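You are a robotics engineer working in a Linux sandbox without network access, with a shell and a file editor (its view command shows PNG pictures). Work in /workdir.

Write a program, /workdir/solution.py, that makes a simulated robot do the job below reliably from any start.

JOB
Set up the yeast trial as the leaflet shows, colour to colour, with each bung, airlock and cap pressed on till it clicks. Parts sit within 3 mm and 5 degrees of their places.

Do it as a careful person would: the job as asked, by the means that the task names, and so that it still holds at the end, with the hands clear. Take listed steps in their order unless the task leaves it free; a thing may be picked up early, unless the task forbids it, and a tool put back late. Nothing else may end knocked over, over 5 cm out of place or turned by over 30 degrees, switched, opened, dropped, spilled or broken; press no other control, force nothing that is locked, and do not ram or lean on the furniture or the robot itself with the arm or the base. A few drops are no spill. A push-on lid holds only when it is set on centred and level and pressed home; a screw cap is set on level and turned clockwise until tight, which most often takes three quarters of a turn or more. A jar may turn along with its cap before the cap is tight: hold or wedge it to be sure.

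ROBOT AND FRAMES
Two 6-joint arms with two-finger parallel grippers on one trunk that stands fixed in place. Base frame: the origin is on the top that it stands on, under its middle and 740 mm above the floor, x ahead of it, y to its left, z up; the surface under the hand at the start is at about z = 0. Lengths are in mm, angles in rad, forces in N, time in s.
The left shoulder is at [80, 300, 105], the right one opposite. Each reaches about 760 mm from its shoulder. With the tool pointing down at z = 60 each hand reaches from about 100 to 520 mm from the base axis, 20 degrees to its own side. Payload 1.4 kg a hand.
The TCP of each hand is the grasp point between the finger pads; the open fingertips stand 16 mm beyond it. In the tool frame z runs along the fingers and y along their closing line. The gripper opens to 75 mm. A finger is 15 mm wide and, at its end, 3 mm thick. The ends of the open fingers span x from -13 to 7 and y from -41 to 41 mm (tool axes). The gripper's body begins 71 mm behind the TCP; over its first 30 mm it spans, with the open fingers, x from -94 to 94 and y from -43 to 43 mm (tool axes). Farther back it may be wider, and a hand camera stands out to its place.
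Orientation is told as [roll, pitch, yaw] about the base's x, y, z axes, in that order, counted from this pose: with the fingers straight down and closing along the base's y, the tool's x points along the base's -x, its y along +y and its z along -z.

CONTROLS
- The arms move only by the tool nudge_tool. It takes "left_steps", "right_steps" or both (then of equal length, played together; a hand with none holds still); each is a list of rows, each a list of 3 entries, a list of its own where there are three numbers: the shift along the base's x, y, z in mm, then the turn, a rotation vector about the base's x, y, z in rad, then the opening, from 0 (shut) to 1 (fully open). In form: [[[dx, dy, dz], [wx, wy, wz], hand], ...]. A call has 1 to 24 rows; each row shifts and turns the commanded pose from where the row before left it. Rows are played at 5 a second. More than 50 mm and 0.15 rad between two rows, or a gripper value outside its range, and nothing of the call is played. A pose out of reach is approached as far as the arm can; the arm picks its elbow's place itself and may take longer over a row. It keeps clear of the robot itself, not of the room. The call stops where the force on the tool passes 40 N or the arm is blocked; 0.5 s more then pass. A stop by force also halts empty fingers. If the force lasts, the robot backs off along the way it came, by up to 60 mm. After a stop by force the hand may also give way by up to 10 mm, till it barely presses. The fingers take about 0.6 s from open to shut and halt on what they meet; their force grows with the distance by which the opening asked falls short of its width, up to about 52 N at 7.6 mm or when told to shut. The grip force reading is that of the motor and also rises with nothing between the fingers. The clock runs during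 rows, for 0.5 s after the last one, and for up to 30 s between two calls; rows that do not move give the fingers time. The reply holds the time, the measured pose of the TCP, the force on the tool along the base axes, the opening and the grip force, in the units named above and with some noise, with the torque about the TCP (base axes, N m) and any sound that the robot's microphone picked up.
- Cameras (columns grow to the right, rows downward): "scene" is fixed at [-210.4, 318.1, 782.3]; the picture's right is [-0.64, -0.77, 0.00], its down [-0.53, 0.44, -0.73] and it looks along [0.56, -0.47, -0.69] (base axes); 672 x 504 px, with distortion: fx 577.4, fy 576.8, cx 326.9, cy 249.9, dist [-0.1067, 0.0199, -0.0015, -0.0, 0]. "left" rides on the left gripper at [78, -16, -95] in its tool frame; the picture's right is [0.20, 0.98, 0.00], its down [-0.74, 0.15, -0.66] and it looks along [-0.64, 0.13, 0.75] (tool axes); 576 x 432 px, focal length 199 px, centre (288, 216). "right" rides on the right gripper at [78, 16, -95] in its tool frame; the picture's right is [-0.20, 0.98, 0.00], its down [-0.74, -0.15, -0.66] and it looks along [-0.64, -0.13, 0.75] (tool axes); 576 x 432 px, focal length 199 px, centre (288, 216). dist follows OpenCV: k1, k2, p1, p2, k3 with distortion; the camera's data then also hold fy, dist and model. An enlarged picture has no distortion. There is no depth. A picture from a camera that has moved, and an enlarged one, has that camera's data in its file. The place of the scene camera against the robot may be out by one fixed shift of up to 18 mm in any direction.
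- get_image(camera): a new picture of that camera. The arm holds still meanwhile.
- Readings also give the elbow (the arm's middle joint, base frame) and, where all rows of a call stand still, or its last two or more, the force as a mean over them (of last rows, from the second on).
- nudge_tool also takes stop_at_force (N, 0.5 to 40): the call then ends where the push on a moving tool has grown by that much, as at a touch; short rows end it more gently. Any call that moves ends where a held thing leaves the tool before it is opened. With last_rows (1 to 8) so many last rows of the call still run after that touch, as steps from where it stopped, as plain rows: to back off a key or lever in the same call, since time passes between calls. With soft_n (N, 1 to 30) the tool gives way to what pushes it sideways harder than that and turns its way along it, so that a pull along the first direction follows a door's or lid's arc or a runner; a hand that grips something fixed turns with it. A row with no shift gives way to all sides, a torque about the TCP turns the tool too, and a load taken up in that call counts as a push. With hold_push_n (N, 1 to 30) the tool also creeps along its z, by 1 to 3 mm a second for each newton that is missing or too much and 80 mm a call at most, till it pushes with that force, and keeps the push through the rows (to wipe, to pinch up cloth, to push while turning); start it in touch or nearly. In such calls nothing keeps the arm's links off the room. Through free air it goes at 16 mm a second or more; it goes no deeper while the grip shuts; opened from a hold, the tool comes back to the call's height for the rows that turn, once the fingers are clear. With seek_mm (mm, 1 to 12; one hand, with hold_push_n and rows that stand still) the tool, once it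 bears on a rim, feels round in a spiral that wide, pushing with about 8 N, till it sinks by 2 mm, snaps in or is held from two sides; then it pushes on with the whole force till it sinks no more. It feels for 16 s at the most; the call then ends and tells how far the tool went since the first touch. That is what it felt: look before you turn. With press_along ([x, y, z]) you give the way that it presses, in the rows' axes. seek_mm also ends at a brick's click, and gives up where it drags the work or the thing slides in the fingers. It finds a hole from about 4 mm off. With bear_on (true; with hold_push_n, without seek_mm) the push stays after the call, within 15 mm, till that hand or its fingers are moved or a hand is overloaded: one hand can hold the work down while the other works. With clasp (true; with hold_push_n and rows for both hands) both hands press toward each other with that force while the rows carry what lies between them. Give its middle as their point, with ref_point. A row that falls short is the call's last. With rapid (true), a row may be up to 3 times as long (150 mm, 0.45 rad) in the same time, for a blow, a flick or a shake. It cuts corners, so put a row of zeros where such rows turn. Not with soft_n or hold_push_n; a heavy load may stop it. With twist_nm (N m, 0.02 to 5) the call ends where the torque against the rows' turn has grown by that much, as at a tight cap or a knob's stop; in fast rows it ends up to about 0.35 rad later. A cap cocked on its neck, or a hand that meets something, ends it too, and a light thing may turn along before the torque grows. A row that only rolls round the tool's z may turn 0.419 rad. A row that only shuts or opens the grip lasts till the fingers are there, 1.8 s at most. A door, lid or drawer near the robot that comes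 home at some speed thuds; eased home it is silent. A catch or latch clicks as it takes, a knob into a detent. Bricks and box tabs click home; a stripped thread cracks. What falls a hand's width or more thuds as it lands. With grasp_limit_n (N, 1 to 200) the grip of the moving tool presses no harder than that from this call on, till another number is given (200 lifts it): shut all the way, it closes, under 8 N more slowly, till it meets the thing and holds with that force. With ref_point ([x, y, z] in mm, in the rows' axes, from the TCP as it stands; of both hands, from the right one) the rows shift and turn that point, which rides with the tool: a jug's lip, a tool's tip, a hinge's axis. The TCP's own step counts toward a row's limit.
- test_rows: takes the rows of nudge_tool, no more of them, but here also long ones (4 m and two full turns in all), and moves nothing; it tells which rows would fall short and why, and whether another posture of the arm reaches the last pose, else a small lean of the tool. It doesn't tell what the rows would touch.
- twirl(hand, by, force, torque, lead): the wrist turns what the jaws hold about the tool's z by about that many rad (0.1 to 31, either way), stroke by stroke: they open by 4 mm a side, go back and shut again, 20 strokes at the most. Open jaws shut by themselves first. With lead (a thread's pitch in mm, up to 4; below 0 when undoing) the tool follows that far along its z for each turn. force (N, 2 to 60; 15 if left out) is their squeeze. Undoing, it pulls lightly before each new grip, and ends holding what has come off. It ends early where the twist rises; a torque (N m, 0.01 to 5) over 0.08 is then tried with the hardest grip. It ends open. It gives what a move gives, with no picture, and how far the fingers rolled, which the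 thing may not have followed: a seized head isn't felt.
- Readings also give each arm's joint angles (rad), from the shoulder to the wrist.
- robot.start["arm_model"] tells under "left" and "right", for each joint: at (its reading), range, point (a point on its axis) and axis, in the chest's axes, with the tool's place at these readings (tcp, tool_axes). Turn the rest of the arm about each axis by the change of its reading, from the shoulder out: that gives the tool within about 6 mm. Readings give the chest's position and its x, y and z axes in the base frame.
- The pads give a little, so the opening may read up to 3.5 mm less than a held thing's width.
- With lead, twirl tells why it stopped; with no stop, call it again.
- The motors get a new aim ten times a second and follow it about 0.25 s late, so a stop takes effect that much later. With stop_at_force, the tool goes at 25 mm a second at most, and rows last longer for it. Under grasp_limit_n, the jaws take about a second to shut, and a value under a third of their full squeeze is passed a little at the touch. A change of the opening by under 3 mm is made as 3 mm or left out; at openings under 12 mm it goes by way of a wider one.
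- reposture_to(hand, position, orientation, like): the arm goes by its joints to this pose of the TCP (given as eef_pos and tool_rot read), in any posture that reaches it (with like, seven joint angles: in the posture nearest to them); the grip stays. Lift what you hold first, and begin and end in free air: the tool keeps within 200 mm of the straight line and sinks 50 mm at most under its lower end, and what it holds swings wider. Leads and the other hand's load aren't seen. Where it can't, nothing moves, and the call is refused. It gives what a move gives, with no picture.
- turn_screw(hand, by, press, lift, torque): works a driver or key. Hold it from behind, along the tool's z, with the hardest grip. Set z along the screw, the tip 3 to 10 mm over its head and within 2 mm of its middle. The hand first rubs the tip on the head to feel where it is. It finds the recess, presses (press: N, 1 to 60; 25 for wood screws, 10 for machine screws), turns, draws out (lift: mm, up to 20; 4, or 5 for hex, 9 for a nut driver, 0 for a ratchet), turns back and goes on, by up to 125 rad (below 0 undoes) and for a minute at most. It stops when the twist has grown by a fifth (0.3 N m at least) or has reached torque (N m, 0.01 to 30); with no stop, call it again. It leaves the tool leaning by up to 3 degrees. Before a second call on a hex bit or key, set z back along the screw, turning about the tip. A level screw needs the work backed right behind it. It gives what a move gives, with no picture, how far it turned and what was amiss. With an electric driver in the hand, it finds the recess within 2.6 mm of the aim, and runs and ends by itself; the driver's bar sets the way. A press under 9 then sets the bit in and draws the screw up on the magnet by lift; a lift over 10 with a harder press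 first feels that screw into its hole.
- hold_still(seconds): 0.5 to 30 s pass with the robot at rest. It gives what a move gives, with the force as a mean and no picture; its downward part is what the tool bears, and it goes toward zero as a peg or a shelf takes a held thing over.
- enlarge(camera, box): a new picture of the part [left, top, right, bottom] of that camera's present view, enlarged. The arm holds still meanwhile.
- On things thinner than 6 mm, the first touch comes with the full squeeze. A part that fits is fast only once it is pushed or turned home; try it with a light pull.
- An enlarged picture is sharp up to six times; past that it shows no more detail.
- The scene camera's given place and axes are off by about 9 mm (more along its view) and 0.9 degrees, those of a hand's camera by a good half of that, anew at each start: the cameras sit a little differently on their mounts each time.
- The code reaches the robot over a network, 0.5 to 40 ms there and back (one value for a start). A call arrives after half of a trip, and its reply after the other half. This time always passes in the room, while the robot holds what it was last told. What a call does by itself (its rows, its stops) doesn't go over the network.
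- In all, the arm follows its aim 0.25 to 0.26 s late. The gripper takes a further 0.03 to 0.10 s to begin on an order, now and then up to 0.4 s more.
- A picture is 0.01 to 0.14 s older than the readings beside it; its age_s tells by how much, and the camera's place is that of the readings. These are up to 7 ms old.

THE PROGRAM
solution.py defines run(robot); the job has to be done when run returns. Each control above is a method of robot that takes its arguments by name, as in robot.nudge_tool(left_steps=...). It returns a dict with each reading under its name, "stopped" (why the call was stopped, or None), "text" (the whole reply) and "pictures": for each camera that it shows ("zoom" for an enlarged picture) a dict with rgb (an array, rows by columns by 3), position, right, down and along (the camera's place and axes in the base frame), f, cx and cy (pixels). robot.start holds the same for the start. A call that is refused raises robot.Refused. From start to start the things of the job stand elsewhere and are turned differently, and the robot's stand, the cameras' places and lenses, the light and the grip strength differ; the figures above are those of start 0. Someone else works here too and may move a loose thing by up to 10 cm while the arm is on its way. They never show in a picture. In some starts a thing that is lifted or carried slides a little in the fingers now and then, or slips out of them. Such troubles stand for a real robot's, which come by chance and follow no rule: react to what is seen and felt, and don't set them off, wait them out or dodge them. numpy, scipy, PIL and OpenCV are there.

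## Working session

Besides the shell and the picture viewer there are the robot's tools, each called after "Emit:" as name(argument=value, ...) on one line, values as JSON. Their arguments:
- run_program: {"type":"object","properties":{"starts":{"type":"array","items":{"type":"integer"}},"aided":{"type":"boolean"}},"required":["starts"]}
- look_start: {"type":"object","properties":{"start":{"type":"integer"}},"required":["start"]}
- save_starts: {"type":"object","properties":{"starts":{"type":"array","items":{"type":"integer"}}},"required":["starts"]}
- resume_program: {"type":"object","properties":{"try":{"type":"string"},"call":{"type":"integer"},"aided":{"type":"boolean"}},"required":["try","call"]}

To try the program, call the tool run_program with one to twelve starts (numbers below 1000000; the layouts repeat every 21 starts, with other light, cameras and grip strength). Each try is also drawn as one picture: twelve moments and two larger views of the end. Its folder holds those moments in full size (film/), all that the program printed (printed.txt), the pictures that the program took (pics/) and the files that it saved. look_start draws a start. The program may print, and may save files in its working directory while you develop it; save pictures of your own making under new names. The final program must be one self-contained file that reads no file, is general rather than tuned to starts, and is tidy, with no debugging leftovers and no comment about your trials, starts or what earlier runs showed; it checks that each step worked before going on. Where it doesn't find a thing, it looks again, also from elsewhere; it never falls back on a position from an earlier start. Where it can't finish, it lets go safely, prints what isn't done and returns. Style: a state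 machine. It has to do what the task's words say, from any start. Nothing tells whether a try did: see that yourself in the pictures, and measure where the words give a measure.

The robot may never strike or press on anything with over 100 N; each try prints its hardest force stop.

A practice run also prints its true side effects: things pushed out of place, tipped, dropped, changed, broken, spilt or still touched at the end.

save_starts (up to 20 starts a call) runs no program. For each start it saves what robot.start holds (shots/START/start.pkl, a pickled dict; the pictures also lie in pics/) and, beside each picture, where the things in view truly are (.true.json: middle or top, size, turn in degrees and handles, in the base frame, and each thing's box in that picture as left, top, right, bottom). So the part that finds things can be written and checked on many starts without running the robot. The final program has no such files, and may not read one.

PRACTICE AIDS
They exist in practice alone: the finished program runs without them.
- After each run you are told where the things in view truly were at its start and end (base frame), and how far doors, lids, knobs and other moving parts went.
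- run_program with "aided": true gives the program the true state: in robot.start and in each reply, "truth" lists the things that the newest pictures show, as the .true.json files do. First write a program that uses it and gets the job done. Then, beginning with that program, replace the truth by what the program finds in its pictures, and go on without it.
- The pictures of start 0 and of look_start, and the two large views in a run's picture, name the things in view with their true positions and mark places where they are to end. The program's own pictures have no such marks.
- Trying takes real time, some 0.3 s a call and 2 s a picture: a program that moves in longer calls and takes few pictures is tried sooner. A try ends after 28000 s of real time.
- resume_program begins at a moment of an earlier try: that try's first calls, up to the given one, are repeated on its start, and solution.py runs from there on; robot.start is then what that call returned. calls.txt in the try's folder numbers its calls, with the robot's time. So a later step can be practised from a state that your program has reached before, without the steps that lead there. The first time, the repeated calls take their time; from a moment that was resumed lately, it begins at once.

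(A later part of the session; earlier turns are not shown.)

```bash
cd /workdir && cat m/k_job.py
```

```text
# ---------------------------------------------------------------- the job

# How far a part may be from where it is expected: along, and about, the base's or the tool's axes.
AT_REST = np.array([5, 5, 2, 1.5 * DEG, 1.5 * DEG, 6 * DEG])
IN_HAND = np.array([4, 1.2, 4, 1.5 * DEG, 8 * DEG, 1.5 * DEG])
IN_STACK = np.array([3, 3, 2, 0.4 * DEG, 0.4 * DEG, 0])
JUST_SET = np.array([3, 3, 4, 4 * DEG, 4 * DEG, 0])
TUMBLED = np.array([5, 5, 4, 7 * DEG, 7 * DEG, 7 * DEG])
TRIES = 12     # for each part
SEARCHES = 9   # for each part; one that finds nothing counts as three
TROUBLES = 30  # in all


class Sighting(Enum):
    SEEN = auto()
    HIDDEN = auto()
    ABSENT = auto()


class State(Enum):
    SURVEY = auto()
    CHOOSE = auto()
    APPROACH = auto()
    GRIP = auto()
    LIFT = auto()
    LOOSEN = auto()
    CARRY = auto()
    LINE_UP = auto()
    INSERT = auto()
    ENGAGE = auto()
    TWIST = auto()
    PRESS = auto()
    SET_DOWN = auto()
    RELEASE = auto()
    CHECK = auto()
    DOUBT = auto()
    SEARCH = auto()
    RECOVER = auto()
    LET_GO = auto()
    FINISH = auto()
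    DONE = auto()


AFTER_TROUBLE = {State.SURVEY: State.FINISH, State.LET_GO: State.CHOOSE}


class Job:
    """The state machine. Each state is the method of its name, and gives the next state."""

    def __init__(self, robot):
        self.rig = Rig(robot)
        self.world = self.rig.world
        self.arm = self.rig.arms[0]
        self.part = self.move = self.target = self.lag = None
        self.snaps = 0  # how many had been heard when the part came to its seat
        self.entered = False  # whether the part is so far in that it may hang on its seat
        self.fast = False  # whether the part has stood a pull, and lifted its support
        self.tries, self.searches, self.last_seen = Counter(), Counter(), {}
        self.vetted = set()  # the parts that can stay where they are till their turn comes

    def run(self):
        state = State.SURVEY
        while state is not State.DONE:
            log(state.name, self.part or '')  # DEV
            try:
                state = getattr(self, state.name.lower())()
            except (Trouble, ValueError) as trouble:
                log('TROUBLE', trouble if isinstance(trouble, Trouble) else traceback.format_exc())  # DEV
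                print(f'{state.name}: {trouble}')
                self.tries['troubles'] += 1
                self.tries[str(self.part)] -= isinstance(trouble, Barred)
                self.world.setbacks[str(self.part)] += 1
                state = AFTER_TROUBLE.get(state, State.RECOVER)

    # ------------------------------------------------------------ helpers

    @property
    def support(self):
        return self.world.support(self.part)

    @property
    def width(self):
        return self.move.take.width

    def snapped(self):
        return self.rig.snaps > self.snaps

    def measure(self, part, spread, axes=np.eye(3), may_flip=False):
        """Looks closely at a part, and corrects its pose if it is seen."""
        blockers = [each for thing in self.world.things.values()
                    if thing is not part and thing.kind != 'leaflet'
                    for each in thing.solids(2 * (thing.kind not in KINDS))]
        view = self.rig.zoom(self.arm, apply(part.pose, rings(*sum(part.shape.profile, []))))
        if not view:
            return Sighting.HIDDEN
        pose, edges = align(part, view, spread, axes, blockers)
        if may_flip and part.shape.flip:
            flip, flip_edges = align(part.flipped(), view, spread, axes, blockers)
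            *_, in_sight = wireframe(part, flip, view, blockers)
            if flip_edges > max(edges + part.shape.flip, 0.5) and in_sight > 0.8:
                pose, edges = flip, flip_edges
        colour = coloured_share(part, pose, view, blockers)
        *_, in_sight = wireframe(part, pose, view, blockers)
        shot('m', part, view, pose, edges, blockers)  # DEV
        log('   measure', part, edges, colour, in_sight, ctr(part, pose), 'd', difference(part.pose, pose)[:3], tr(part))  # DEV
        if np.greater_equal((edges, colour), part.shape.shown).all():
            part.pose = pose
            return Sighting.SEEN
        return Sighting.HIDDEN if in_sight < 0.45 else Sighting.ABSENT

    def holding(self):
        return 0.55 * self.width < self.arm.width < self.width + 4

    def check_grasp(self, may_flip=False):
        """Makes sure that the part is in the hand, and sees how it lies there."""
        arm, part = self.arm, self.part
        if not self.holding():
            raise Trouble(f'the {part} is not between the fingers')
        sighting = self.measure(part, IN_HAND, arm.tool()[:3, :3], may_flip)
        if sighting is not Sighting.SEEN:
            sighting = self.measure(part, 2 * IN_HAND, arm.tool()[:3, :3])
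        arm.grasp = inverse(part.pose) @ arm.tool()
        if sighting is Sighting.ABSENT and self.move.role != 'leave':
            raise Trouble(f'the {part} lies askew in the hand')

    def sight(self):
        """Looks at a support that may have moved, and aims anew. Tells whether the seat is sure."""
        sure = self.part.kind == 'bottle' or self.measure(self.support, IN_STACK) is Sighting.SEEN
        self.aim()
        log('   line', self.part.pose[:3, 3] - self.target[:3, 3], lean(inverse(self.target) @ self.part.pose) / DEG, tr(self.part), tr(self.support))  # DEV
        return sure

    def aim(self):
        """Aims at the seat; a bottle that has met the rim of its well tries along a spiral."""
        misses = self.tries[f'blocked {self.part}'] * (self.part.kind == 'bottle') % 8
        aside = turn(2, 2.4 * misses) @ shift(2.6 * np.sqrt(misses), 0, 0)
        self.target = respun(self.world.seat(self.part) @ aside, self.part.pose)

    def stance(self, pose, role):
        """The best way to bring the held part to a pose, or None.

        Where the fingers would meet the table first, a part is left just above it.
        """
        grasp = self.arm.grasp[None]
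        choices = Grasps(grasp, grasp, np.zeros(1), self.width)
        for rise in (0, 3, 6) if role == 'leave' else (0,):
            goal = shift(rise * UP) @ pose
            if stance := Stances(self.world, self.arm, self.part, goal, role, choices).cheapest():
                return stance
        return None

    def misalignment(self):
        """How far the held part is off its seat's axis; two degrees count as a millimetre."""
        off = inverse(self.target) @ self.part.pose
        return max(length(off[:2, 3]), lean(off) / (2 * DEG))

    def over_target(self, height):
        return self.target @ shift(0, 0, height)

    def sink_to(self, height):
        """Lowers the held part along its seat's axis. Tells how far it stays above this height."""
        def excess():
            return self.part.pose[2, 3] - self.over_target(height)[2, 3]

        free = self.rig.creep(self.arm, -max(excess(), 0) * self.target[:3, 2])
        miss = difference(self.over_target(height), self.part.pose)  # DEV
        log('   in', height, miss[:3], miss[3:] / DEG, 'F', self.arm.force, 'w', self.arm.width, tr(self.part), tr(self.support))  # DEV
        return excess() if free else np.inf

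    def cocked(self):
        """Whether a part that is held lightly has caught on its seat's rim and tipped."""
        if self.part.kind not in ('bung', 'cap'):
            return False
        self.check_grasp()
        return lean(inverse(self.target) @ self.part.pose) > 6 * DEG

    def withdraw(self, least=-4):
        """Backs the hand off as far as it has this room. Tells whether nothing stopped it."""
        arm = self.arm
        way, room = self.world.way_out(arm, arm.tool(), arm.width, self.world.obstacles(arm),
                                       arm.held and (arm.held, arm.grasp))
        tools = [shift(step * way) @ arm.tool()
                 for step in STEPS_OFF[np.logical_and.accumulate(room > least)]]
        return not tools or self.rig.follow(arm, arm.solve(np.array(tools)))

    def lose(self, part):
        self.last_seen[str(part)] = part.middle * (1, 1, 0)
        self.world.things.pop(str(part), None)

    def plan(self):
        """The next move, keeping to the leaflet's order of the kinds of parts; or None."""
        world = self.world
        loose = [part for part in world.parts() if not part.home and self.tries[str(part)] < TRIES]
        for part in loose:
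            if part not in self.vetted and (move := plan_ahead(world, part)):
                self.tries[str(part)] += move.part is not part
                return move
            self.vetted.add(part)
        planners = (plan_vacating, plan_seating, plan_detour, plan_clearing)
        for kind, daring, planner in itertools.product(KINDS, (0, 4, 8), planners):
            world.daring = daring
            due = [part for part in loose if part.kind == kind and world.support(part)
                   and (kind == 'bottle' or world.support(part).home)]
            if move := cheapest(planner(world, part) for part in due):
                return move
        return None

    # ------------------------------------------------------------ states

    def survey(self):
        Survey(self.rig).run()
        save_state(self, 'state.pkl')  # DEV
        for thing in self.world.things.values(): log(thing, ctr(thing), tr(thing))  # DEV
        return State.CHOOSE

    def choose(self):
        world = self.world
        save_state(self, f'state{LOG[1]}.pkl')  # DEV
        if self.tries['troubles'] > TROUBLES:
            return State.FINISH
        if any(self.searches[each] < SEARCHES for each in world.missing()):
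            return State.SEARCH
        world.doubt = world.daring = 0
        for part in world.parts():  # what seems to be sunk into the table lies on it
            part.pose = shift(max(0, -resting_height(part.shape, part.pose)) * UP) @ part.pose
        move = self.plan()
        if not move or self.tries[str(move.part)] >= TRIES:
            return State.DOUBT
        self.move, self.part, self.arm, self.snaps = move, move.part, move.take.arm, self.rig.snaps
        self.tries.update({str(move.part): 1, f'{move.role} {move.part}': 1})
        self.tries['line-ups'] = self.tries['recoveries'] = 0
        self.entered = self.fast = False
        self.vetted.discard(move.part)
        grasp = move.take.grasp  # DEV
        log('   move', self.part, self.arm.name, move.role, move.cost, world.daring, 'w', self.width, 'h', grasp[2, 3], 'tilt', np.arctan2(length(grasp[:2, 2]) * np.sign(grasp[2, 0] * -1), -grasp[2, 2]) / DEG, self.arm.solve(move.take.tool) / DEG, move.goal[:2, 3])  # DEV
        return State.APPROACH

    def approach(self):
        """Brings the hand near to the part, and sees from there where exactly it is."""
        rig, arm, part, take, role = self.rig, self.arm, self.part, self.move.take, self.move.role
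        rig.park(self.world.other(arm))
        arm.opening = take.opening
        rig.travel(arm, arm.solve(shift(STAND_OFF * take.way) @ take.tool))
        planned, grasp = part.pose, inverse(part.pose) @ take.tool
        lying = part.kind == 'airlock' and abs(lean(planned) - 90 * DEG) < 3 * DEG
        usual = lying or lean(planned) < 3 * DEG
        spread = JUST_SET if role == 'refit' else AT_REST if usual else TUMBLED
        for share, may_flip in ((0.9, True), (0.45, part.kind == 'airlock')):
            rig.glide(arm, shift(share * STAND_OFF * take.way) @ part.pose @ grasp)
            if self.measure(part, spread, may_flip=may_flip) is Sighting.ABSENT:
                self.lose(part)
                raise Trouble(f'the {part} is not where it was')
            if lean(inverse(planned) @ part.pose) > (90 if role == 'refit' else 10) * DEG:
                return State.CHOOSE
        take.tool = part.pose @ grasp
        return State.GRIP

    def grip(self):
        rig, arm, part, take = self.rig, self.arm, self.part, self.move.take
        rig.settle(arm, take.tool, take.way)
        rig.set_fingers(arm, 0, grasp_limit_n=part.shape.squeeze)
        log('   grip', arm.width, rig.reply[arm.name + '_gripper_force'], arm.force)  # DEV
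        if not self.holding():
            raise Trouble(f'the fingers missed the {part}')
        arm.held, arm.grasp = part, take.grasp @ inverse(take.tool) @ arm.tool()
        part.pose = arm.tool() @ inverse(arm.grasp)
        self.entered = self.world.at_seat(part)
        if not self.entered:
            return State.LIFT
        self.aim()
        again = self.move.role == 'refit' and self.tries[f'refit {part}'] % 3
        return State.ENGAGE if again and self.misalignment() < 3 else State.LOOSEN

    def lift(self):
        if not self.withdraw():
            raise Trouble(f'the {self.part} did not come away')
        self.check_grasp(may_flip=self.part.kind == 'airlock')
        return State.CARRY

    def loosen(self):
        """Draws a part a little off its seat, and sees whether the support rises with it."""
        rig, arm, support, move = self.rig, self.arm, self.support, self.move
        start, standing = arm.tool(), support.pose
        rig.glide(arm, shift(12 * UP) @ start, 3)
        if self.part.kind != 'bottle':
            rise = arm.tool()[2, 3] - start[2, 3]
            support.pose = shift(rise / 2 * UP) @ standing
            seen = self.measure(support, JUST_SET + (0, 0, 2, 0, 0, 0)) is Sighting.SEEN
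            risen, support.pose = support.pose[2, 3] - standing[2, 3], standing
            self.fast = risen > rise / 3 if seen else move.role == 'refit'
            log('   loosen', rise, risen, seen, tr(self.part), tr(support))  # DEV
        if self.fast:
            self.move = replace(move, role='refit', goal=self.target)
            rig.glide(arm, start, 3)
            return State.ENGAGE
        self.move, self.entered = replace(move, role=move.role.replace('refit', 'seat')), False
        return State.LIFT

    def carry(self):
        arm, part, move = self.arm, self.part, self.move
        stance = self.stance(move.goal, move.role)
        if stance is None:
            raise Trouble(f'the {part} cannot be put there the way it is held')
        self.target = stance.tool @ inverse(arm.grasp)
        rise = HOVER + STROKE + part.shape.sinks * (move.role == 'seat')
        log('   stance', stance.cost, arm.solve(stance.tool) / DEG)  # DEV
        self.rig.travel(arm, arm.solve(shift(rise * UP) @ stance.tool))
        return State.LINE_UP if move.role == 'seat' else State.SET_DOWN

    def line_up(self):
        """Brings the part's lower end just over its seat, and looks after each stroke."""
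        rig, arm, sinks = self.rig, self.arm, self.part.shape.sinks
        self.tries['line-ups'] += 1
        if self.tries['line-ups'] > 4:
            raise Trouble(f'the {self.part} does not go in')
        seen = False
        self.check_grasp()
        rig.glide(arm, self.over_target(sinks + HOVER + STROKE / 2) @ arm.grasp, 4)
        for k, gain in enumerate((1, 1, 1, 0.6, 0.6, 0.6, 0.6, 0.6, 0.6)):
            rig.stroke(arm, self.over_target(sinks + (HOVER / 2 if k else HOVER)), gain=gain)
            seen |= self.sight()
            if k > 2 and not seen:
                raise Trouble(f'the {self.support} is not to be seen')
            if k and seen and self.misalignment() < 0.7 + 0.15 * k:
                self.check_grasp()
                if self.misalignment() < 1.0 + 0.15 * k:
                    return State.INSERT
        raise Trouble(f'the {self.part} cannot be lined up')

    def insert(self):
        """Lowers the part into or onto its seat, till the seat is about to grip it."""
        shape = self.part.shape
        self.snaps, self.entered = self.rig.snaps, True
        stages = sorted({max(shape.sinks - 10, shape.catch + 3), shape.catch + 3}, reverse=True)
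        if any(self.sink_to(height) > 4.5 for height in stages) or self.cocked():
            self.tries[f'blocked {self.part}'] += 1
            return State.LOOSEN
        return State.ENGAGE

    def engage(self):
        """Grips the part harder, and lowers it as far as it goes without a push."""
        arm, shape = self.arm, self.part.shape
        if shape.force:
            self.rig.set_fingers(arm, 0, grasp_limit_n=shape.clench)
        self.lag = arm.lag()
        if np.isinf(self.sink_to(shape.catch * bool(shape.twist))) or not shape.force:
            return State.RELEASE
        return State.TWIST if shape.twist else State.PRESS

    def twist(self):
        """Twists the part to and fro while it is half way in, so that it beds into its seat."""
        arm, axis, start = self.arm, shift(self.target[:3, 3]), self.arm.tool()
        solids = self.world.obstacles(arm, [self.support])
        turns = np.arange(0, self.part.shape.twist + DEG, 5 * DEG)
        postures = arm.solve(axis @ turn(2, -turns) @ inverse(axis) @ start)
        room = self.world.clearance(arm, postures, arm.width, solids)
        postures = postures[np.logical_and.accumulate((leeway(postures) > 0.03) & (room > 3))]
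        for stretch in (postures[1:], postures[-2:-6:-1]):
            if len(stretch) and not self.rig.follow(arm, stretch):
                return State.RELEASE
            off = difference(arm.tool(stretch[-1]), arm.tool())  # DEV
            log('   twist', len(stretch), 'off', off[:3], off[3:] / DEG, 'F', arm.force, 'w', arm.width, tr(self.part), tr(self.support))  # DEV
        self.lag = arm.lag()
        return State.PRESS

    def press(self):
        """Pushes harder and harder till the part snaps home."""
        arm, part = self.arm, self.part
        home = shift((self.target[2, 3] - part.pose[2, 3]) * UP) @ arm.tool()
        for share in (0.25, 0.5, 0.75, 1.0):
            if self.snapped() or part.pose[2, 3] < self.target[2, 3] - 8:
                break
            free = self.rig.bear(arm, home, share * part.shape.force, self.lag)
            off = difference(home, arm.tool())  # DEV
            log('   push', arm.push, 'off', off[:3], off[3:] / DEG, 'F', arm.force, 'w', arm.width, tr(part), tr(self.support))  # DEV
            if not free:
                break
        return State.RELEASE

    def set_down(self):
        self.check_grasp()
        self.rig.glide(self.arm, shift(HOVER * UP) @ self.target @ self.arm.grasp, 4)
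        self.rig.creep(self.arm, self.target[:3, 3] - self.part.pose[:3, 3] - UP)
        return State.RELEASE

    def release(self):
        rig, arm, part = self.rig, self.arm, self.part
        if arm.push:
            rig.bear(arm, arm.tool(), 0, self.lag)
        seating = self.move.role != 'leave'
        arm.held, part.home = None, seating and self.snapped()
        part.pose = self.over_target((seating and not part.home) * part.shape.catch / 2)
        rig.set_fingers(arm, self.width + NARROW_GAP)
        self.withdraw()
        return State.CHECK

    def check(self):
        """Sees whether the part lies where it was put, and whether it is home."""
        part, seating = self.part, self.move.role != 'leave'
        part.home = seating and self.snapped()
        sighting = self.measure(part, IN_STACK if part.home else JUST_SET if seating else AT_REST)
        if seating and part.kind == 'bottle':
            part.home = sighting is not Sighting.ABSENT and self.world.gap(part) < 5
        elif seating and not part.home:
            self.measure(self.support, IN_STACK)
            part.home = self.fast and sighting is Sighting.SEEN and self.world.gap(part) < 0.5
        if seating: log('   check', (inverse(self.world.seat(part)) @ part.pose)[:3, 3], self.world.gap(part), self.snapped(), part.home)  # DEV
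        return State.CHOOSE

    def recover(self):
        """Frees the hand after trouble: it puts down what it still holds, or opens, and rises."""
        arm, part = self.arm, self.part
        self.tries['recoveries'] += 1
        if self.tries['recoveries'] > 4:
            return State.LET_GO
        if arm.held and self.entered:
            deep = arm.push or np.isfinite(self.world.gap(part)) or not self.holding()
            return State.RELEASE if deep or self.tries['recoveries'] > 2 else State.LOOSEN
        if not (arm.held and self.holding()):
            return State.LET_GO
        self.move = replace(self.move, role='leave')
        self.withdraw()
        self.check_grasp()
        places = [pose for pose in resting_places(self.world, part)
                  if length(pose[:2, 3] - self.move.goal[:2, 3]) > 1]
        for pose in places:
            if self.stance(pose, 'leave'):
                self.move = replace(self.move, goal=pose)
                return State.CARRY
        return State.LET_GO

    def let_go(self):
        """Opens the hand and takes it away; what it holds is first lowered till it touches."""
        rig, arm, part = self.rig, self.arm, self.part
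        arm.push = 0
        with suppress(Trouble):
            if arm.held and self.holding():
                rig.glide(arm, shift(-resting_height(part.shape, part.pose) * UP) @ arm.tool(), 4,
                          stop_at_force=15)
        with suppress(Trouble):
            if arm.opening == 0:
                arm.held = None
                self.lose(part)
                rig.set_fingers(arm, self.width + WIDE_GAP)
            for least in (-4, 5, 5):
                if least < 0 or arm.tool()[2, 3] < 150:
                    self.withdraw(least)
        return State.CHOOSE

    def doubt(self):
        """With no move left, the parts that are not home may have been seen amiss."""
        for part in sorted(self.world.parts(), key=lambda part: KINDS.index(part.kind)):
            if not part.home and self.searches[part.kind, part.colour] < 2:
                self.lose(part)
                return State.SEARCH
        return State.FINISH

    def search(self):
        """Looks for a missing part, in widening circles round the place where it was last seen."""
        rig, world = self.rig, self.world
        kind, colour = min(world.missing(), key=lambda each: self.searches[each])
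        name, views = f'{colour} {kind}', []
        world.doubt = world.missing_height()
        table = table_grid(40).reshape(-1, 3)
        away = length(table - self.last_seen.get(name, np.zeros(3)))
        self.searches[kind, colour] += 1
        for circle, (radius, count) in enumerate(((110, 3), (300, 5), (2000, 10))):
            targets = table[away < radius]
            for arm in world.arms:
                own = targets[targets[:, 1] * arm.side > 0]
                if len(own) >= len(targets) / 3:
                    views += rig.tour(arm, own, count, 220)
            found = [each for usual in (True, False)
                     for each in find_parts(views, colour, [kind], world.things.values(), usual)]
            if found and circle >= min(self.searches[kind, colour] - 2, 2):
                _, world.things[name] = max(found, key=lambda each: each[0])
                log('   found', name, ctr(world.things[name]), tr(name))  # DEV
                return State.CHOOSE
        self.searches[kind, colour] += 2
        return State.CHOOSE

    def finish(self):
        """Takes the hands clear, and tells what is not done."""
        for arm in self.world.arms:
            with suppress(Trouble, ValueError):
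                self.rig.park(arm)
        home = {str(part) for part in self.world.parts() if part.home}
        undone = [f'{colour} {kind}' for kind in KINDS for colour in COLOURS
                  if f'{colour} {kind}' not in home]
        print('Not in place: ' + ', '.join(undone) if undone else 'The yeast trial is set up.')
        return State.DONE


def run(robot):
    Job(robot).run()
```

View /workdir/runs/047_start4216/film.png

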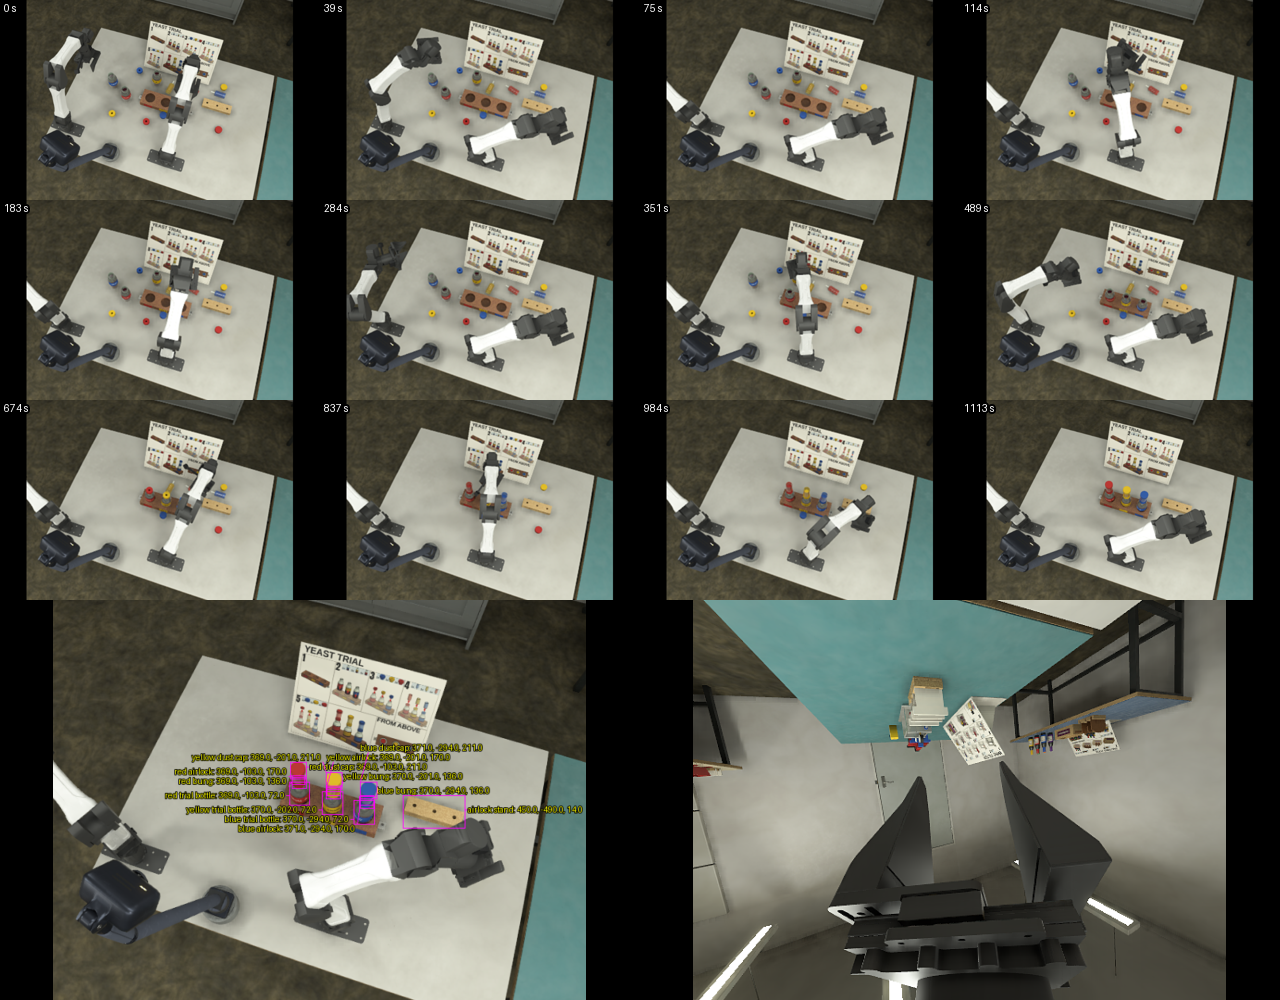

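```bash
cd /workdir && cat m/da_wire.py m/g_plan.py m/c_things.py
```

```text
# ---------------------------------------------------------------- close measurement

def rims_and_limbs(lines, eye):
    """Points on the edges that an eye sees of lines turned about z, and points just beyond them."""
    spots = []
    for line in lines:
        for r, z in line:
            spots += [((r, angle, z), (r, angle + 0.01, z))
                      for angle in np.linspace(0, 2 * np.pi, int(2 * r) + 20, endpoint=False)]
        for (r, z), (next_r, next_z) in itertools.pairwise(line):
            slope = (next_r - r) / (next_z - z + 1e-9)
            grazing = (r + slope * (eye[2] - z)) / length(eye[:2])
            for side in (1, -1) if abs(grazing) < 1 else ():
                angle = np.arctan2(eye[1], eye[0]) + side * np.arccos(grazing)
                spots += [[(r + slope * up, angle, z + up) for up in (rise, rise + 0.1)]
                          for rise in np.arange(0.7, next_z - z, 1.4)]
    r, angle, z = np.reshape(spots, (-1, 2, 3)).T
    return np.stack([r * np.cos(angle), r * np.sin(angle), z], -1)


def unblocked(points, eye, solids):
    """Which of the points an eye sees past the solids."""
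    if not solids:
        return np.ones(len(points), bool)
    steps = np.minimum(np.arange(3, 150, 3), length(eye - points)[:, None])
    return gaps(points[:, None] + unit(eye - points)[:, None] * steps[..., None], 0, solids) > -0.3


def wireframe(thing, pose, view, blockers=()):
    """The points of a round part's edges that a view shows, the normal in the picture at each,
    and what share they are of the edges that face the view.
    """
    eye, held, shape = apply(inverse(pose), view.eye)[0], view.arm.held, thing.shape
    skin = rims_and_limbs(shape.profile + shape.beneath * bool(eye[2] < 0), eye)
    within = rims_and_limbs(shape.within, eye)
    points, beyond = apply(pose, np.concatenate([skin, within], 1))
    facing = unblocked(points, view.eye, thing.at(pose).solids())
    facing[skin.shape[1]:] = eye[2] > 0
    seen = (facing & view.shows(points, past_hand=thing is not held)
            & unblocked(points, view.eye, blockers))
    if thing is held and shape.soft:
        across = (points - thing.at(pose).middle) @ view.arm.tool()[:3, 1]
        seen &= np.abs(across) < view.opening / 2 - 1
    along = unit(view.project(beyond)[0] - view.project(points)[0])
    return points[seen], along[seen, ::-1] * (1, -1), seen.sum() / facing.sum()


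def coloured_share(thing, pose, view, blockers=()):
    """How much of what a view shows of a part's coloured side does have its colour."""
    piece = thing.shape.coloured[0]
    middle = piece.mean(0)
    points = apply(pose, middle + (piece - middle) * (0.9, 0.9, 0.5))
    seen = (view.shows(points) & unblocked(points, view.eye, blockers)
            & ((points - apply(pose, middle)) @ (view.eye - points[0]) > 0))
    if seen.sum() < 8:
        return 1.0
    return sample(view.tinted(thing.colour), view.project(points[seen])[0][None]).mean()


def edge_strengths(view, points, normals, reach, colour=None):
    """Offsets (mm) along the normals, and from 0 to 1 how clear an edge there is at each."""
    pixels, depth = view.project(points)
    scale = (view.focal / depth)[:, None, None]
    offsets = np.arange(-reach, reach, 0.6 / scale.mean())
    probes = pixels[:, None] + scale * offsets[:, None] * normals[:, None]
    along = scale * normals[:, None, ::-1] * (1, -1)
    image = cv2.GaussianBlur(np.sqrt(view.rgb + np.float32(10)), (0, 0), 0.7)
    rgb = np.mean([sample(image, probes + step * along) for step in np.linspace(-0.7, 0.7, 5)], 0)
    contrast = length(gaussian_filter1d(rgb, 1.0, axis=1, order=1))
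    sharp = np.maximum(contrast - grey_opening(contrast, (1, 13)), 0)
    sharp *= contrast == maximum_filter1d(contrast, 3)
    strengths = sharp**2 / (sharp**2 + (1.5 * np.median(contrast) + 0.02) ** 2)
    if colour:
        strengths *= np.where(maximum_filter1d(sample(view.tinted(colour), probes), 7), 1, 0.25)
    return offsets, strengths


def align(thing, view, spread, axes=np.eye(3), blockers=()):
    """Moves a round part's wireframe onto the edges in a close view.

    spread is how far its middle may be off along, and about, the axes.
    Gives the pose and the share of the wireframe that was found.
    """
    start, to_foot = thing.pose @ shift(0, 0, thing.shape.middle), shift(0, 0, -thing.shape.middle)
    basis, random = np.kron(np.eye(2), axes) * spread, np.random.default_rng(0)
    tint = thing.colour if thing.shape.plain else None

    def refine(best, reach, count, scatter, blurs):
        """The best step from a number of beginnings round the last one, and its score."""
        middle = moved(start, basis @ best)
        points, normals, _ = wireframe(thing, middle @ to_foot, view, blockers)
        if len(points) < 30:
            return best, 0.0
        pixels, depth = view.project(points)
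        weights = 1 / (cdist(pixels, pixels) < 0.9 * view.focal / depth).sum(1)
        weights /= weights.sum()
        inward = -(normals * (pixels - view.centre)).sum(1) / view.focal
        by_shift = np.c_[normals, inward] @ view.pose[:3, :3].T
        slopes = np.c_[by_shift, np.cross(points - middle[:3, 3], by_shift)] @ basis
        offsets, strengths = edge_strengths(view, points, normals, reach, tint)
        rows, step = np.arange(len(points)), offsets[1] - offsets[0]
        trials = best + scatter * random.normal(size=(count, 6)) * (np.arange(count) > 0)[:, None]
        for blur in np.hypot(blurs, step):
            bell = np.exp(-0.5 * ((offsets - offsets[:, None]) / blur) ** 2)
            mass = strengths @ bell + 1e-9
            nearest = (strengths * offsets) @ bell / mass
            worth = np.minimum(mass, 1) * weights[:, None]
            for _ in range(4):
                columns = np.rint(((trials - best) @ slopes.T + reach) / step).astype(int)
                columns = np.clip(columns, 0, len(offsets) - 1)
                weighted = worth[rows, columns][:, None] * slopes.T * (150 / blur**2)
                pull = weighted @ (nearest[rows, columns] + slopes @ best)[..., None]
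                trials = np.linalg.solve(weighted @ slopes + np.eye(6), pull)[..., 0]
        scores = worth[rows, columns].sum(1)
        winner = np.argmax(150 * scores - 0.5 * length(trials) ** 2)
        return trials[winner], scores[winner]

    far = np.zeros(6)
    for search in ((13, 300, 1.0), (13, 300, 1.0), (4, 60, 0.3)):
        far = refine(far, *search, (1.2, 0.6, 0.3, 0.2))[0]
    beginnings = (far, refine(np.zeros(6), 4, 40, 0.15, (0.5, 0.3, 0.2))[0])
    best, score = max((refine(each, 3, 1, 0.0, (0.3, 0.2)) for each in beginnings),
                      key=lambda result: 150 * result[1] - length(result[0]) ** 2)
    return respun(moved(start, basis @ best), start) @ to_foot, score

# ---------------------------------------------------------------- free space

CEILING = 282.0  # nothing on the table is taller
STAND_OFF = 50.0  # the length of the straight way to and from a grasp
STEPS_OFF = np.linspace(0.2, 1, 5) * STAND_OFF
JOINT_LEVERS = np.array([500, 450, 350, 220, 170, 110.0])


def apart(postures, others):
    """About how far the hand moves between each of the postures and each of the others."""
    return cdist(postures * JOINT_LEVERS, others * JOINT_LEVERS)


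class World:
    """What is known of the table, and the ways that are free for the arms."""

    def __init__(self, arms):
        self.arms = arms
        self.things, self.wells = {}, None
        self.doubt = CEILING  # below this height there may be things that are not known
        self.daring = 0.0  # how much of the usual margin a grasp may do without
        self.setbacks = Counter()  # for each part, how often handling it has gone wrong
        self.random = np.random.default_rng(1)

    def other(self, arm):
        return self.arms[arm is self.arms[0]]

    def parts(self):
        return [thing for thing in self.things.values() if thing.kind in KINDS]

    def missing(self):
        """The kinds and colours of the parts whose place is not known."""
        return [(kind, colour) for kind in KINDS for colour in COLOURS
                if f'{colour} {kind}' not in self.things]

    def missing_height(self):
        return max((max(SHAPES[kind].height, 42) for kind, _ in self.missing()), default=0)

    def support(self, part):
        """The thing that a part goes into or onto."""
        below = KINDS.index(part.kind) - 1
        return self.things.get('cork rack' if below < 0 else f'{part.colour} {KINDS[below]}')

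    def seat(self, part):
        """The pose that a part has when it is home."""
        support = self.support(part)
        if part.kind == 'bottle':
            return support.pose @ self.wells[part.colour]
        return support.pose @ shift(0, 0, support.shape.height - part.shape.sinks)

    def at_seat(self, part):
        """Whether a part is in touch with its seat, be it askew."""
        return bool(self.support(part)) and (length(difference(self.seat(part), part.pose)[:3])
                                             < part.shape.sinks + 6)

    def gap(self, part):
        """How far a part that is on its seat is from home; infinite if it is not on its seat."""
        off = inverse(self.seat(part)) @ part.pose
        on_seat = length(off[:2, 3]) < 4.5 and lean(off) < 12 * DEG
        return off[2, 3] if on_seat and off[2, 3] < part.shape.catch + 5 else np.inf

    def foreseen(self, part):
        """The world as it may be when a part's turn comes: all others up to its kind are home."""
        later = copy(self)
        later.things = dict(self.things)
        for kind, colour in itertools.product(KINDS[:KINDS.index(part.kind) + 1], COLOURS):
            other = Thing(kind, colour, np.eye(4), home=True)
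            if str(other) != str(part):
                other.pose, later.things[str(other)] = later.seat(other), other
        return later

    def obstacles(self, arm, leave_out=(), parked=False):
        other = self.other(arm)
        centres, radii = other.balls(other.rest if parked else other.angles, OPEN)
        solids = TRUNK + [solid(shift(centre), (0, 0, radius), radius, 25)
                          for k, (centre, radius) in enumerate(zip(centres, radii))
                          if radius > 15 or k % 9 == 0]
        for thing in self.things.values():
            if thing not in leave_out and thing is not arm.held:
                solids += thing.solids(6 if thing.kind == 'leaflet' else 0)
        return solids

    def clearance(self, arm, angles, opening, solids, load=None):
        """The narrowest gap round the arm and its load (a part and its grasp), per posture."""
        result = np.full(len(angles), -99.0)
        valid = np.nonzero(leeway(angles) > -0.3)[0]
        for some in np.array_split(valid, len(valid) // 200 + 1) if len(valid) else ():
            centres, radii = arm.balls(angles[some], opening)
            if load:
                part, grasp = load
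                balls = part.balls()
                poses = arm.tool(angles[some]) @ inverse(grasp)
                centres = np.concatenate([centres, apply(poses, balls[:, :3])], 1)
                radii = np.r_[radii, balls[:, 3]]
            height = centres[..., 2] - radii
            height -= self.doubt * (length(centres[..., :2] - arm.foot[:2, 3]) + radii > 170)
            height *= np.where(radii < 4, 3, 1)  # fingertips may come closer to the table
            result[some] = np.min([gaps(centres, radii, solids), height.min(1),
                                   arm.own_gap(angles[some], centres[:, WRIST:], radii[WRIST:]),
                                   centres[..., 0].min(1) + 160], 0)
            if arm.barred:
                away = apart(angles[some], np.array(arm.barred)).min(1)
                result[some] = np.minimum(result[some], away / 3 - 10)
            if load and part.kind == 'bottle':
                result[some[lean(poses) > max(20 * DEG, lean(part.pose) + 5 * DEG)]] = -99.0
        return result

    def way_out(self, arm, tool, opening, solids, load=None):
        """The best direction for a straight move away from a tool pose, and the room on it."""
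        ways = unit(np.array([UP - 0.8 * tool[:3, 2], UP, 0.3 * UP - tool[:3, 2]]))
        if load and load[0].at(tool @ inverse(load[1])).gap_to(solids) < -3:
            ways, load = UP[None], None  # it sits in something
        tools = np.array([shift(way * step) @ tool for way in ways for step in STEPS_OFF])
        postures = arm.solve(tools)
        room = np.minimum(self.clearance(arm, postures, opening, solids, load) + self.daring,
                          60 * leeway(postures) - 1).reshape(len(ways), -1).clip(-6, 6)
        best = (room.min(1) + room.mean(1) / 10).argmax()
        return ways[best], room[best]

    def waypoints(self, ends, count):
        """Random postures round the way between two; most keep the hand's attitude."""
        random = self.random
        blend = np.clip(random.uniform(-0.5, 1.5, (count, 2)), 0, 1)[:, [0, 1, 1, 1, 1, 1]]
        sizes = random.uniform(0.05, 0.7, (count, 3)) * (random.random((count, 3)) < (0.6, 1, 0.4))
        scatter = random.normal(size=(count, 6)) * sizes[:, [0, 1, 1, 2, 2, 2]]
        scatter[:, 3] -= scatter[:, 1:3].sum(1)
        postures = ends[0] + blend * (ends[1] - ends[0]) + scatter
        return postures[(leeway(postures) > 0.05) & (postures[:, 2] >= min(STRAIGHT, *ends[:, 2]))]

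    def route(self, arm, goal, opening):
        """Postures that lead freely from the arm's present one to the goal, or None.

        Paths grow from both ends till they meet; the margin shrinks if they are slow to.
        """
        if not np.isfinite(goal).all():
            return None
        solids, load = self.obstacles(arm), arm.held and (arm.held, arm.grasp)
        ends = np.array([arm.angles, goal])
        room = self.clearance(arm, ends, opening, solids, load)

        def free(postures):
            near_end = np.minimum(room, 0.6 * margin) - 1.5 + 0.004 * margin * apart(postures, ends)
            return (self.clearance(arm, postures, opening, solids, load)
                    > np.minimum(margin, near_end.min(1)))

        def passable(starts, stops):
            spans, clear = length((stops - starts) * JOINT_LEVERS), np.ones(len(stops), bool)
            for count in 2 ** np.arange(8):
                some = clear & (spans > 14 * count)
                shares = (np.arange(count)[:, None] + 0.5) / count
                postures = starts[some, None] + shares * (stops - starts)[some, None]
                clear[some] = free(postures.reshape(-1, 6)).reshape(-1, count).all(1)
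            return clear

        def tips(tree):
            return np.array([path[-1] for path in tree])

        def cost(path):
            return (length(np.diff(path, axis=0) * JOINT_LEVERS) + 40).sum()

        trees = [[[end]] for end in ends]
        for margin, count in ((25, 0), (25, 60), (25, 200), (18, 300), (14, 500), (10, 800)):
            nodes = self.waypoints(ends, count)
            nodes = nodes[free(nodes)]
            for tree in trees:
                direct = passable(tips(tree)[[0] * len(nodes)], nodes)
                parents = np.where(direct, 0, apart(nodes, tips(tree)).argmin(1))
                joined = direct.copy()
                joined[parents > 0] = passable(tips(tree)[parents[parents > 0]], nodes[parents > 0])
                tree += [tree[parents[k]] + [nodes[k]] for k in np.nonzero(joined)[0]]
            first, second = map(tips, trees)
            distances = apart(first, second)
            pairs = np.unique([(0, 0), *enumerate(distances.argmin(1)),
                               *zip(distances.argmin(0), itertools.count())], axis=0)
            pairs = pairs[passable(first[pairs[:, 0]], second[pairs[:, 1]])]
            if len(pairs):
                paths = [trees[0][i] + trees[1][k][::-1] for i, k in pairs]
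                return min(paths, key=cost)[1:]
        return None

    def viewpoints(self, arm, targets, count, distance, facing):
        """Unlike postures that together give the best sight of the targets, in a handy order."""
        low, high = (-1.7, -0.7, -0.85, -1.3, -1.3, -1.9), (1.7, 1.5, 1.2, 1.4, 1.3, 1.9)
        angles = self.random.uniform(low, high, (8000, 6))
        tools = arm.tool(angles)
        angles = angles[(tools[:, 2, 3] > max(110, self.doubt)) & (tools[:, 2, 2] < 0.1)
                        & (np.abs(tools[:, 1, 3]) < 640) & (leeway(angles) > 0.05)]
        room = self.clearance(arm, angles, OPEN, self.obstacles(arm))
        angles = angles[room > (14 if self.doubt == CEILING else 35)]
        lens, cameras = View(arm, WIDE), arm.camera(angles)
        seen = lens.shows(apply(lens.pose @ inverse(cameras), targets), 25)
        sight = cameras[:, None, :3, 3] - targets
        worth = (seen * np.minimum(1, distance / length(sight)) ** 2
                 * np.clip(1.5 * unit(sight) @ facing, 0, 1))
        need, novelty, chosen = np.ones(len(targets)), np.ones(len(angles)), []
        for _ in range(count):
            best = np.argmax(worth @ need * novelty)
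            chosen.append(angles[best])
            need *= 1 - 0.75 * np.sqrt(worth[best])
            novelty *= 1 - 0.9 * np.exp(-(length((angles - angles[best])[:, 1:]) / 0.9) ** 2)
            novelty[best] = 0
        tour = [arm.angles]
        while chosen:
            tour.append(chosen.pop(apart(np.array(chosen), tour[-1][None]).argmin()))
        return tour[1:]


# ---------------------------------------------------------------- the things

COLOURS = ('red', 'yellow', 'blue')
KINDS = ('bottle', 'bung', 'airlock', 'cap')


def rings(*profile):
    """Points on circles (radius, height) about z."""
    around = np.linspace(0, 2 * np.pi, 48, endpoint=False)
    return np.vstack([np.c_[r * np.cos(around), r * np.sin(around), np.full(48, z)]
                      for r, z in profile])


def block(long, wide, high):
    return np.array(list(itertools.product((-0.5, 0.5), (-0.5, 0.5), (0, 1)))) * (long, wide, high)


@dataclass
class Shape:
    """A kind of thing, in its own frame: z is up when it is in its place, from its lowest point."""
    solids: list            # (bottom, top, half length, half width, radius)
    coloured: list          # convex pieces that show its colour
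    middle: float           # the height of the middle of these
    profile: tuple = ()     # lines of (radius, height) along which a round part shows edges
    within: tuple = ()      # more such lines, which show through its clear wall
    beneath: tuple = ()     # more such lines, which show from below
    shown: tuple = ()       # the least shares of these edges, and of its colour, that show it
    flip: float = 0.0       # how much more of these edges it takes to show it turned end for end
    width: float = 0.0      # between the pads
    grips: tuple = ()       # (height on the axis, x and z of that point in the tool's frame)
    far_grips: tuple = ()   # (a width, and grips of that width) for a part that is hard to reach
    squeeze: float = 0.0    # the force to hold it with
    soft: bool = False      # whether the fingers sink into it
    plain: bool = False     # whether it is opaque and all of one colour
    sinks: float = 0.0      # how far it goes into or over its seat
    catch: float = 0.0      # how far short of that it may rest before it is pressed
    force: float = 0.0      # the hardest push with which it is pressed
    clench: float = 0.0     # the force to hold it with meanwhile
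    twist: float = 0.0      # how far it is twisted in its seat if it does not snap

    @property
    def height(self):
        return max(solid[1] for solid in self.solids)


def drums(*stack):
    return [(bottom, top, 0, 0, radius) for bottom, top, radius in stack]


SHAPES = {
    'bottle': Shape(
        drums((0, 96, 28), (96, 102, 25.5), (102, 107, 21), (107, 128, 17.4)),
        [rings((28.2, 42), (28.2, 78.4))], 60,
        ([(28.2, 42), (28.2, 78.2)], [(17.4, 107), (17.4, 128), (14, 128)]),
        ([(27.9, 82.1)], [(13.3, 107)], [(13.3, 127.1)]),
        shown=(0.4, 0), width=35, grips=((119, -1, 7),), far_grips=[(35, (119, -1, 11))],
        squeeze=50, sinks=32),
    'bung': Shape(
        drums((0, 14, 13), (14, 28, 19)),
        [rings((19, 14), (19, 28)), rings((11.5, 0), (13, 14))], 21,
        ([(11.2, 0)], [(19, 14), (19, 28), (6.7, 28), (4.8, 26.4)]),
        shown=(0.48, 0.6), flip=0.1, width=38, grips=((22, 0, 10), (19, 0, 12)),
        far_grips=[(38, (21, 0, 12), (21, -3, 17))],
        squeeze=9, soft=True, plain=True, sinks=14, catch=6, force=30, clench=45, twist=70 * DEG),
    'airlock': Shape(
        drums((0, 23, 4.6), (23, 29, 12.5), (29, 88, 17)),
        [rings((10, 23), (17, 29), (17, 88))], 56,
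        ([(3.4, 0), (4.6, 2.7), (4.6, 23), (12, 23), (17, 29), (17, 88), (15.4, 88)],),
        ([(10.5, 35), (10.4, 71.6)],),
        shown=(0.3, 0.22), flip=0.03, width=34, grips=((58, -1, 6), (76, -1, 8), (38, -1, 8)),
        far_grips=[(34, (52, -1, 12), (36, -1, 13), (82, -1, 13)), (9, (13, -1, 13), (7, -1, 13))],
        squeeze=40, sinks=24, catch=3, force=28, clench=45),
    'cap': Shape(
        drums((0, 16, 20.4)),
        [rings((20.4, 0), (20.4, 14.8), (19.2, 16))], 8,
        ([(20.4, 0), (20.4, 14.8), (19.2, 16)],), beneath=([(17.35, 1.25)], [(18.6, 0)]),
        shown=(0.56, 0.7), flip=0.1, width=41, grips=((10, 1, 12), (6, 1, 12)),
        far_grips=[(41, (11, 1, 12), (11, -3, 16.5), (12, -7, 20))],
        squeeze=8, plain=True, sinks=11, catch=3, force=20, clench=17),
    'rack': Shape([(0, 40, 145, 45, 0), (0, 6, 170, 14, 0)], [block(290, 90, 40)], 20),
    'stand': Shape([(0, 28, 85, 25, 0)], [block(170, 50, 28)], 14),
    'leaflet': Shape([(-170, 0, 153, 225, 0)], [], 0),
}
LEAFLET_LEAN, LEAFLET_PRINT = 30 * DEG, 412.0  # and how wide its print is
WELLS, WELL_FLOOR = (-95.0, 0.0, 95.0), 8.0


@dataclass(eq=False)
class Thing:
    kind: str
    colour: str
    pose: np.ndarray
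    home: bool = False

    def __str__(self):
        return f'{self.colour} {self.kind}'

    @property
    def shape(self):
        return SHAPES[self.kind]

    @property
    def middle(self):
        return self.pose[:3, 3] + self.shape.middle * self.pose[:3, 2]

    def at(self, pose):
        return Thing(self.kind, self.colour, pose)

    def flipped(self):
        """The thing turned end for end, which leaves the outline of its colour much the same."""
        return self.at(self.pose @ shift(0, 0, 2 * self.shape.middle) @ turn(1, np.pi))

    def solids(self, padding=0.0):
        return [solid(self.pose @ shift(0, 0, (bottom + top) / 2),
                      (x, y, (top - bottom) / 2), radius, padding)
                for bottom, top, x, y, radius in self.shape.solids]

    def balls(self):
        """Balls (x, y, z, r) along the skin of a round part, in its own frame."""
        return np.vstack([np.c_[rings((radius - 3, z))[::4], np.full(12, 3.0)]
                          for bottom, top, _, _, radius in self.shape.solids
                          for z in np.linspace(bottom + 3, top - 3, int(top - bottom + 22) // 16)])

    def gap_to(self, solids):
        balls = self.balls()
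        return gaps(apply(self.pose, balls[:, :3])[None], balls[:, 3], solids)[0]


TRUNK = [rod((-5, 0, 0), (-5, 0, 110), 55, 8), rod((-10, 0, 90), (-170, 0, 550), 30, 15),
         rod((-125, 0, 560), (-125, 0, 800), 110, 15),
         *(rod((60, y, 0), (60, y, 130), 48, 4) for y in (300, -300)),
         *(solid(shift(60, y, 0), (42, 102, 10), 0, 6) for y in (300, -300))]
```

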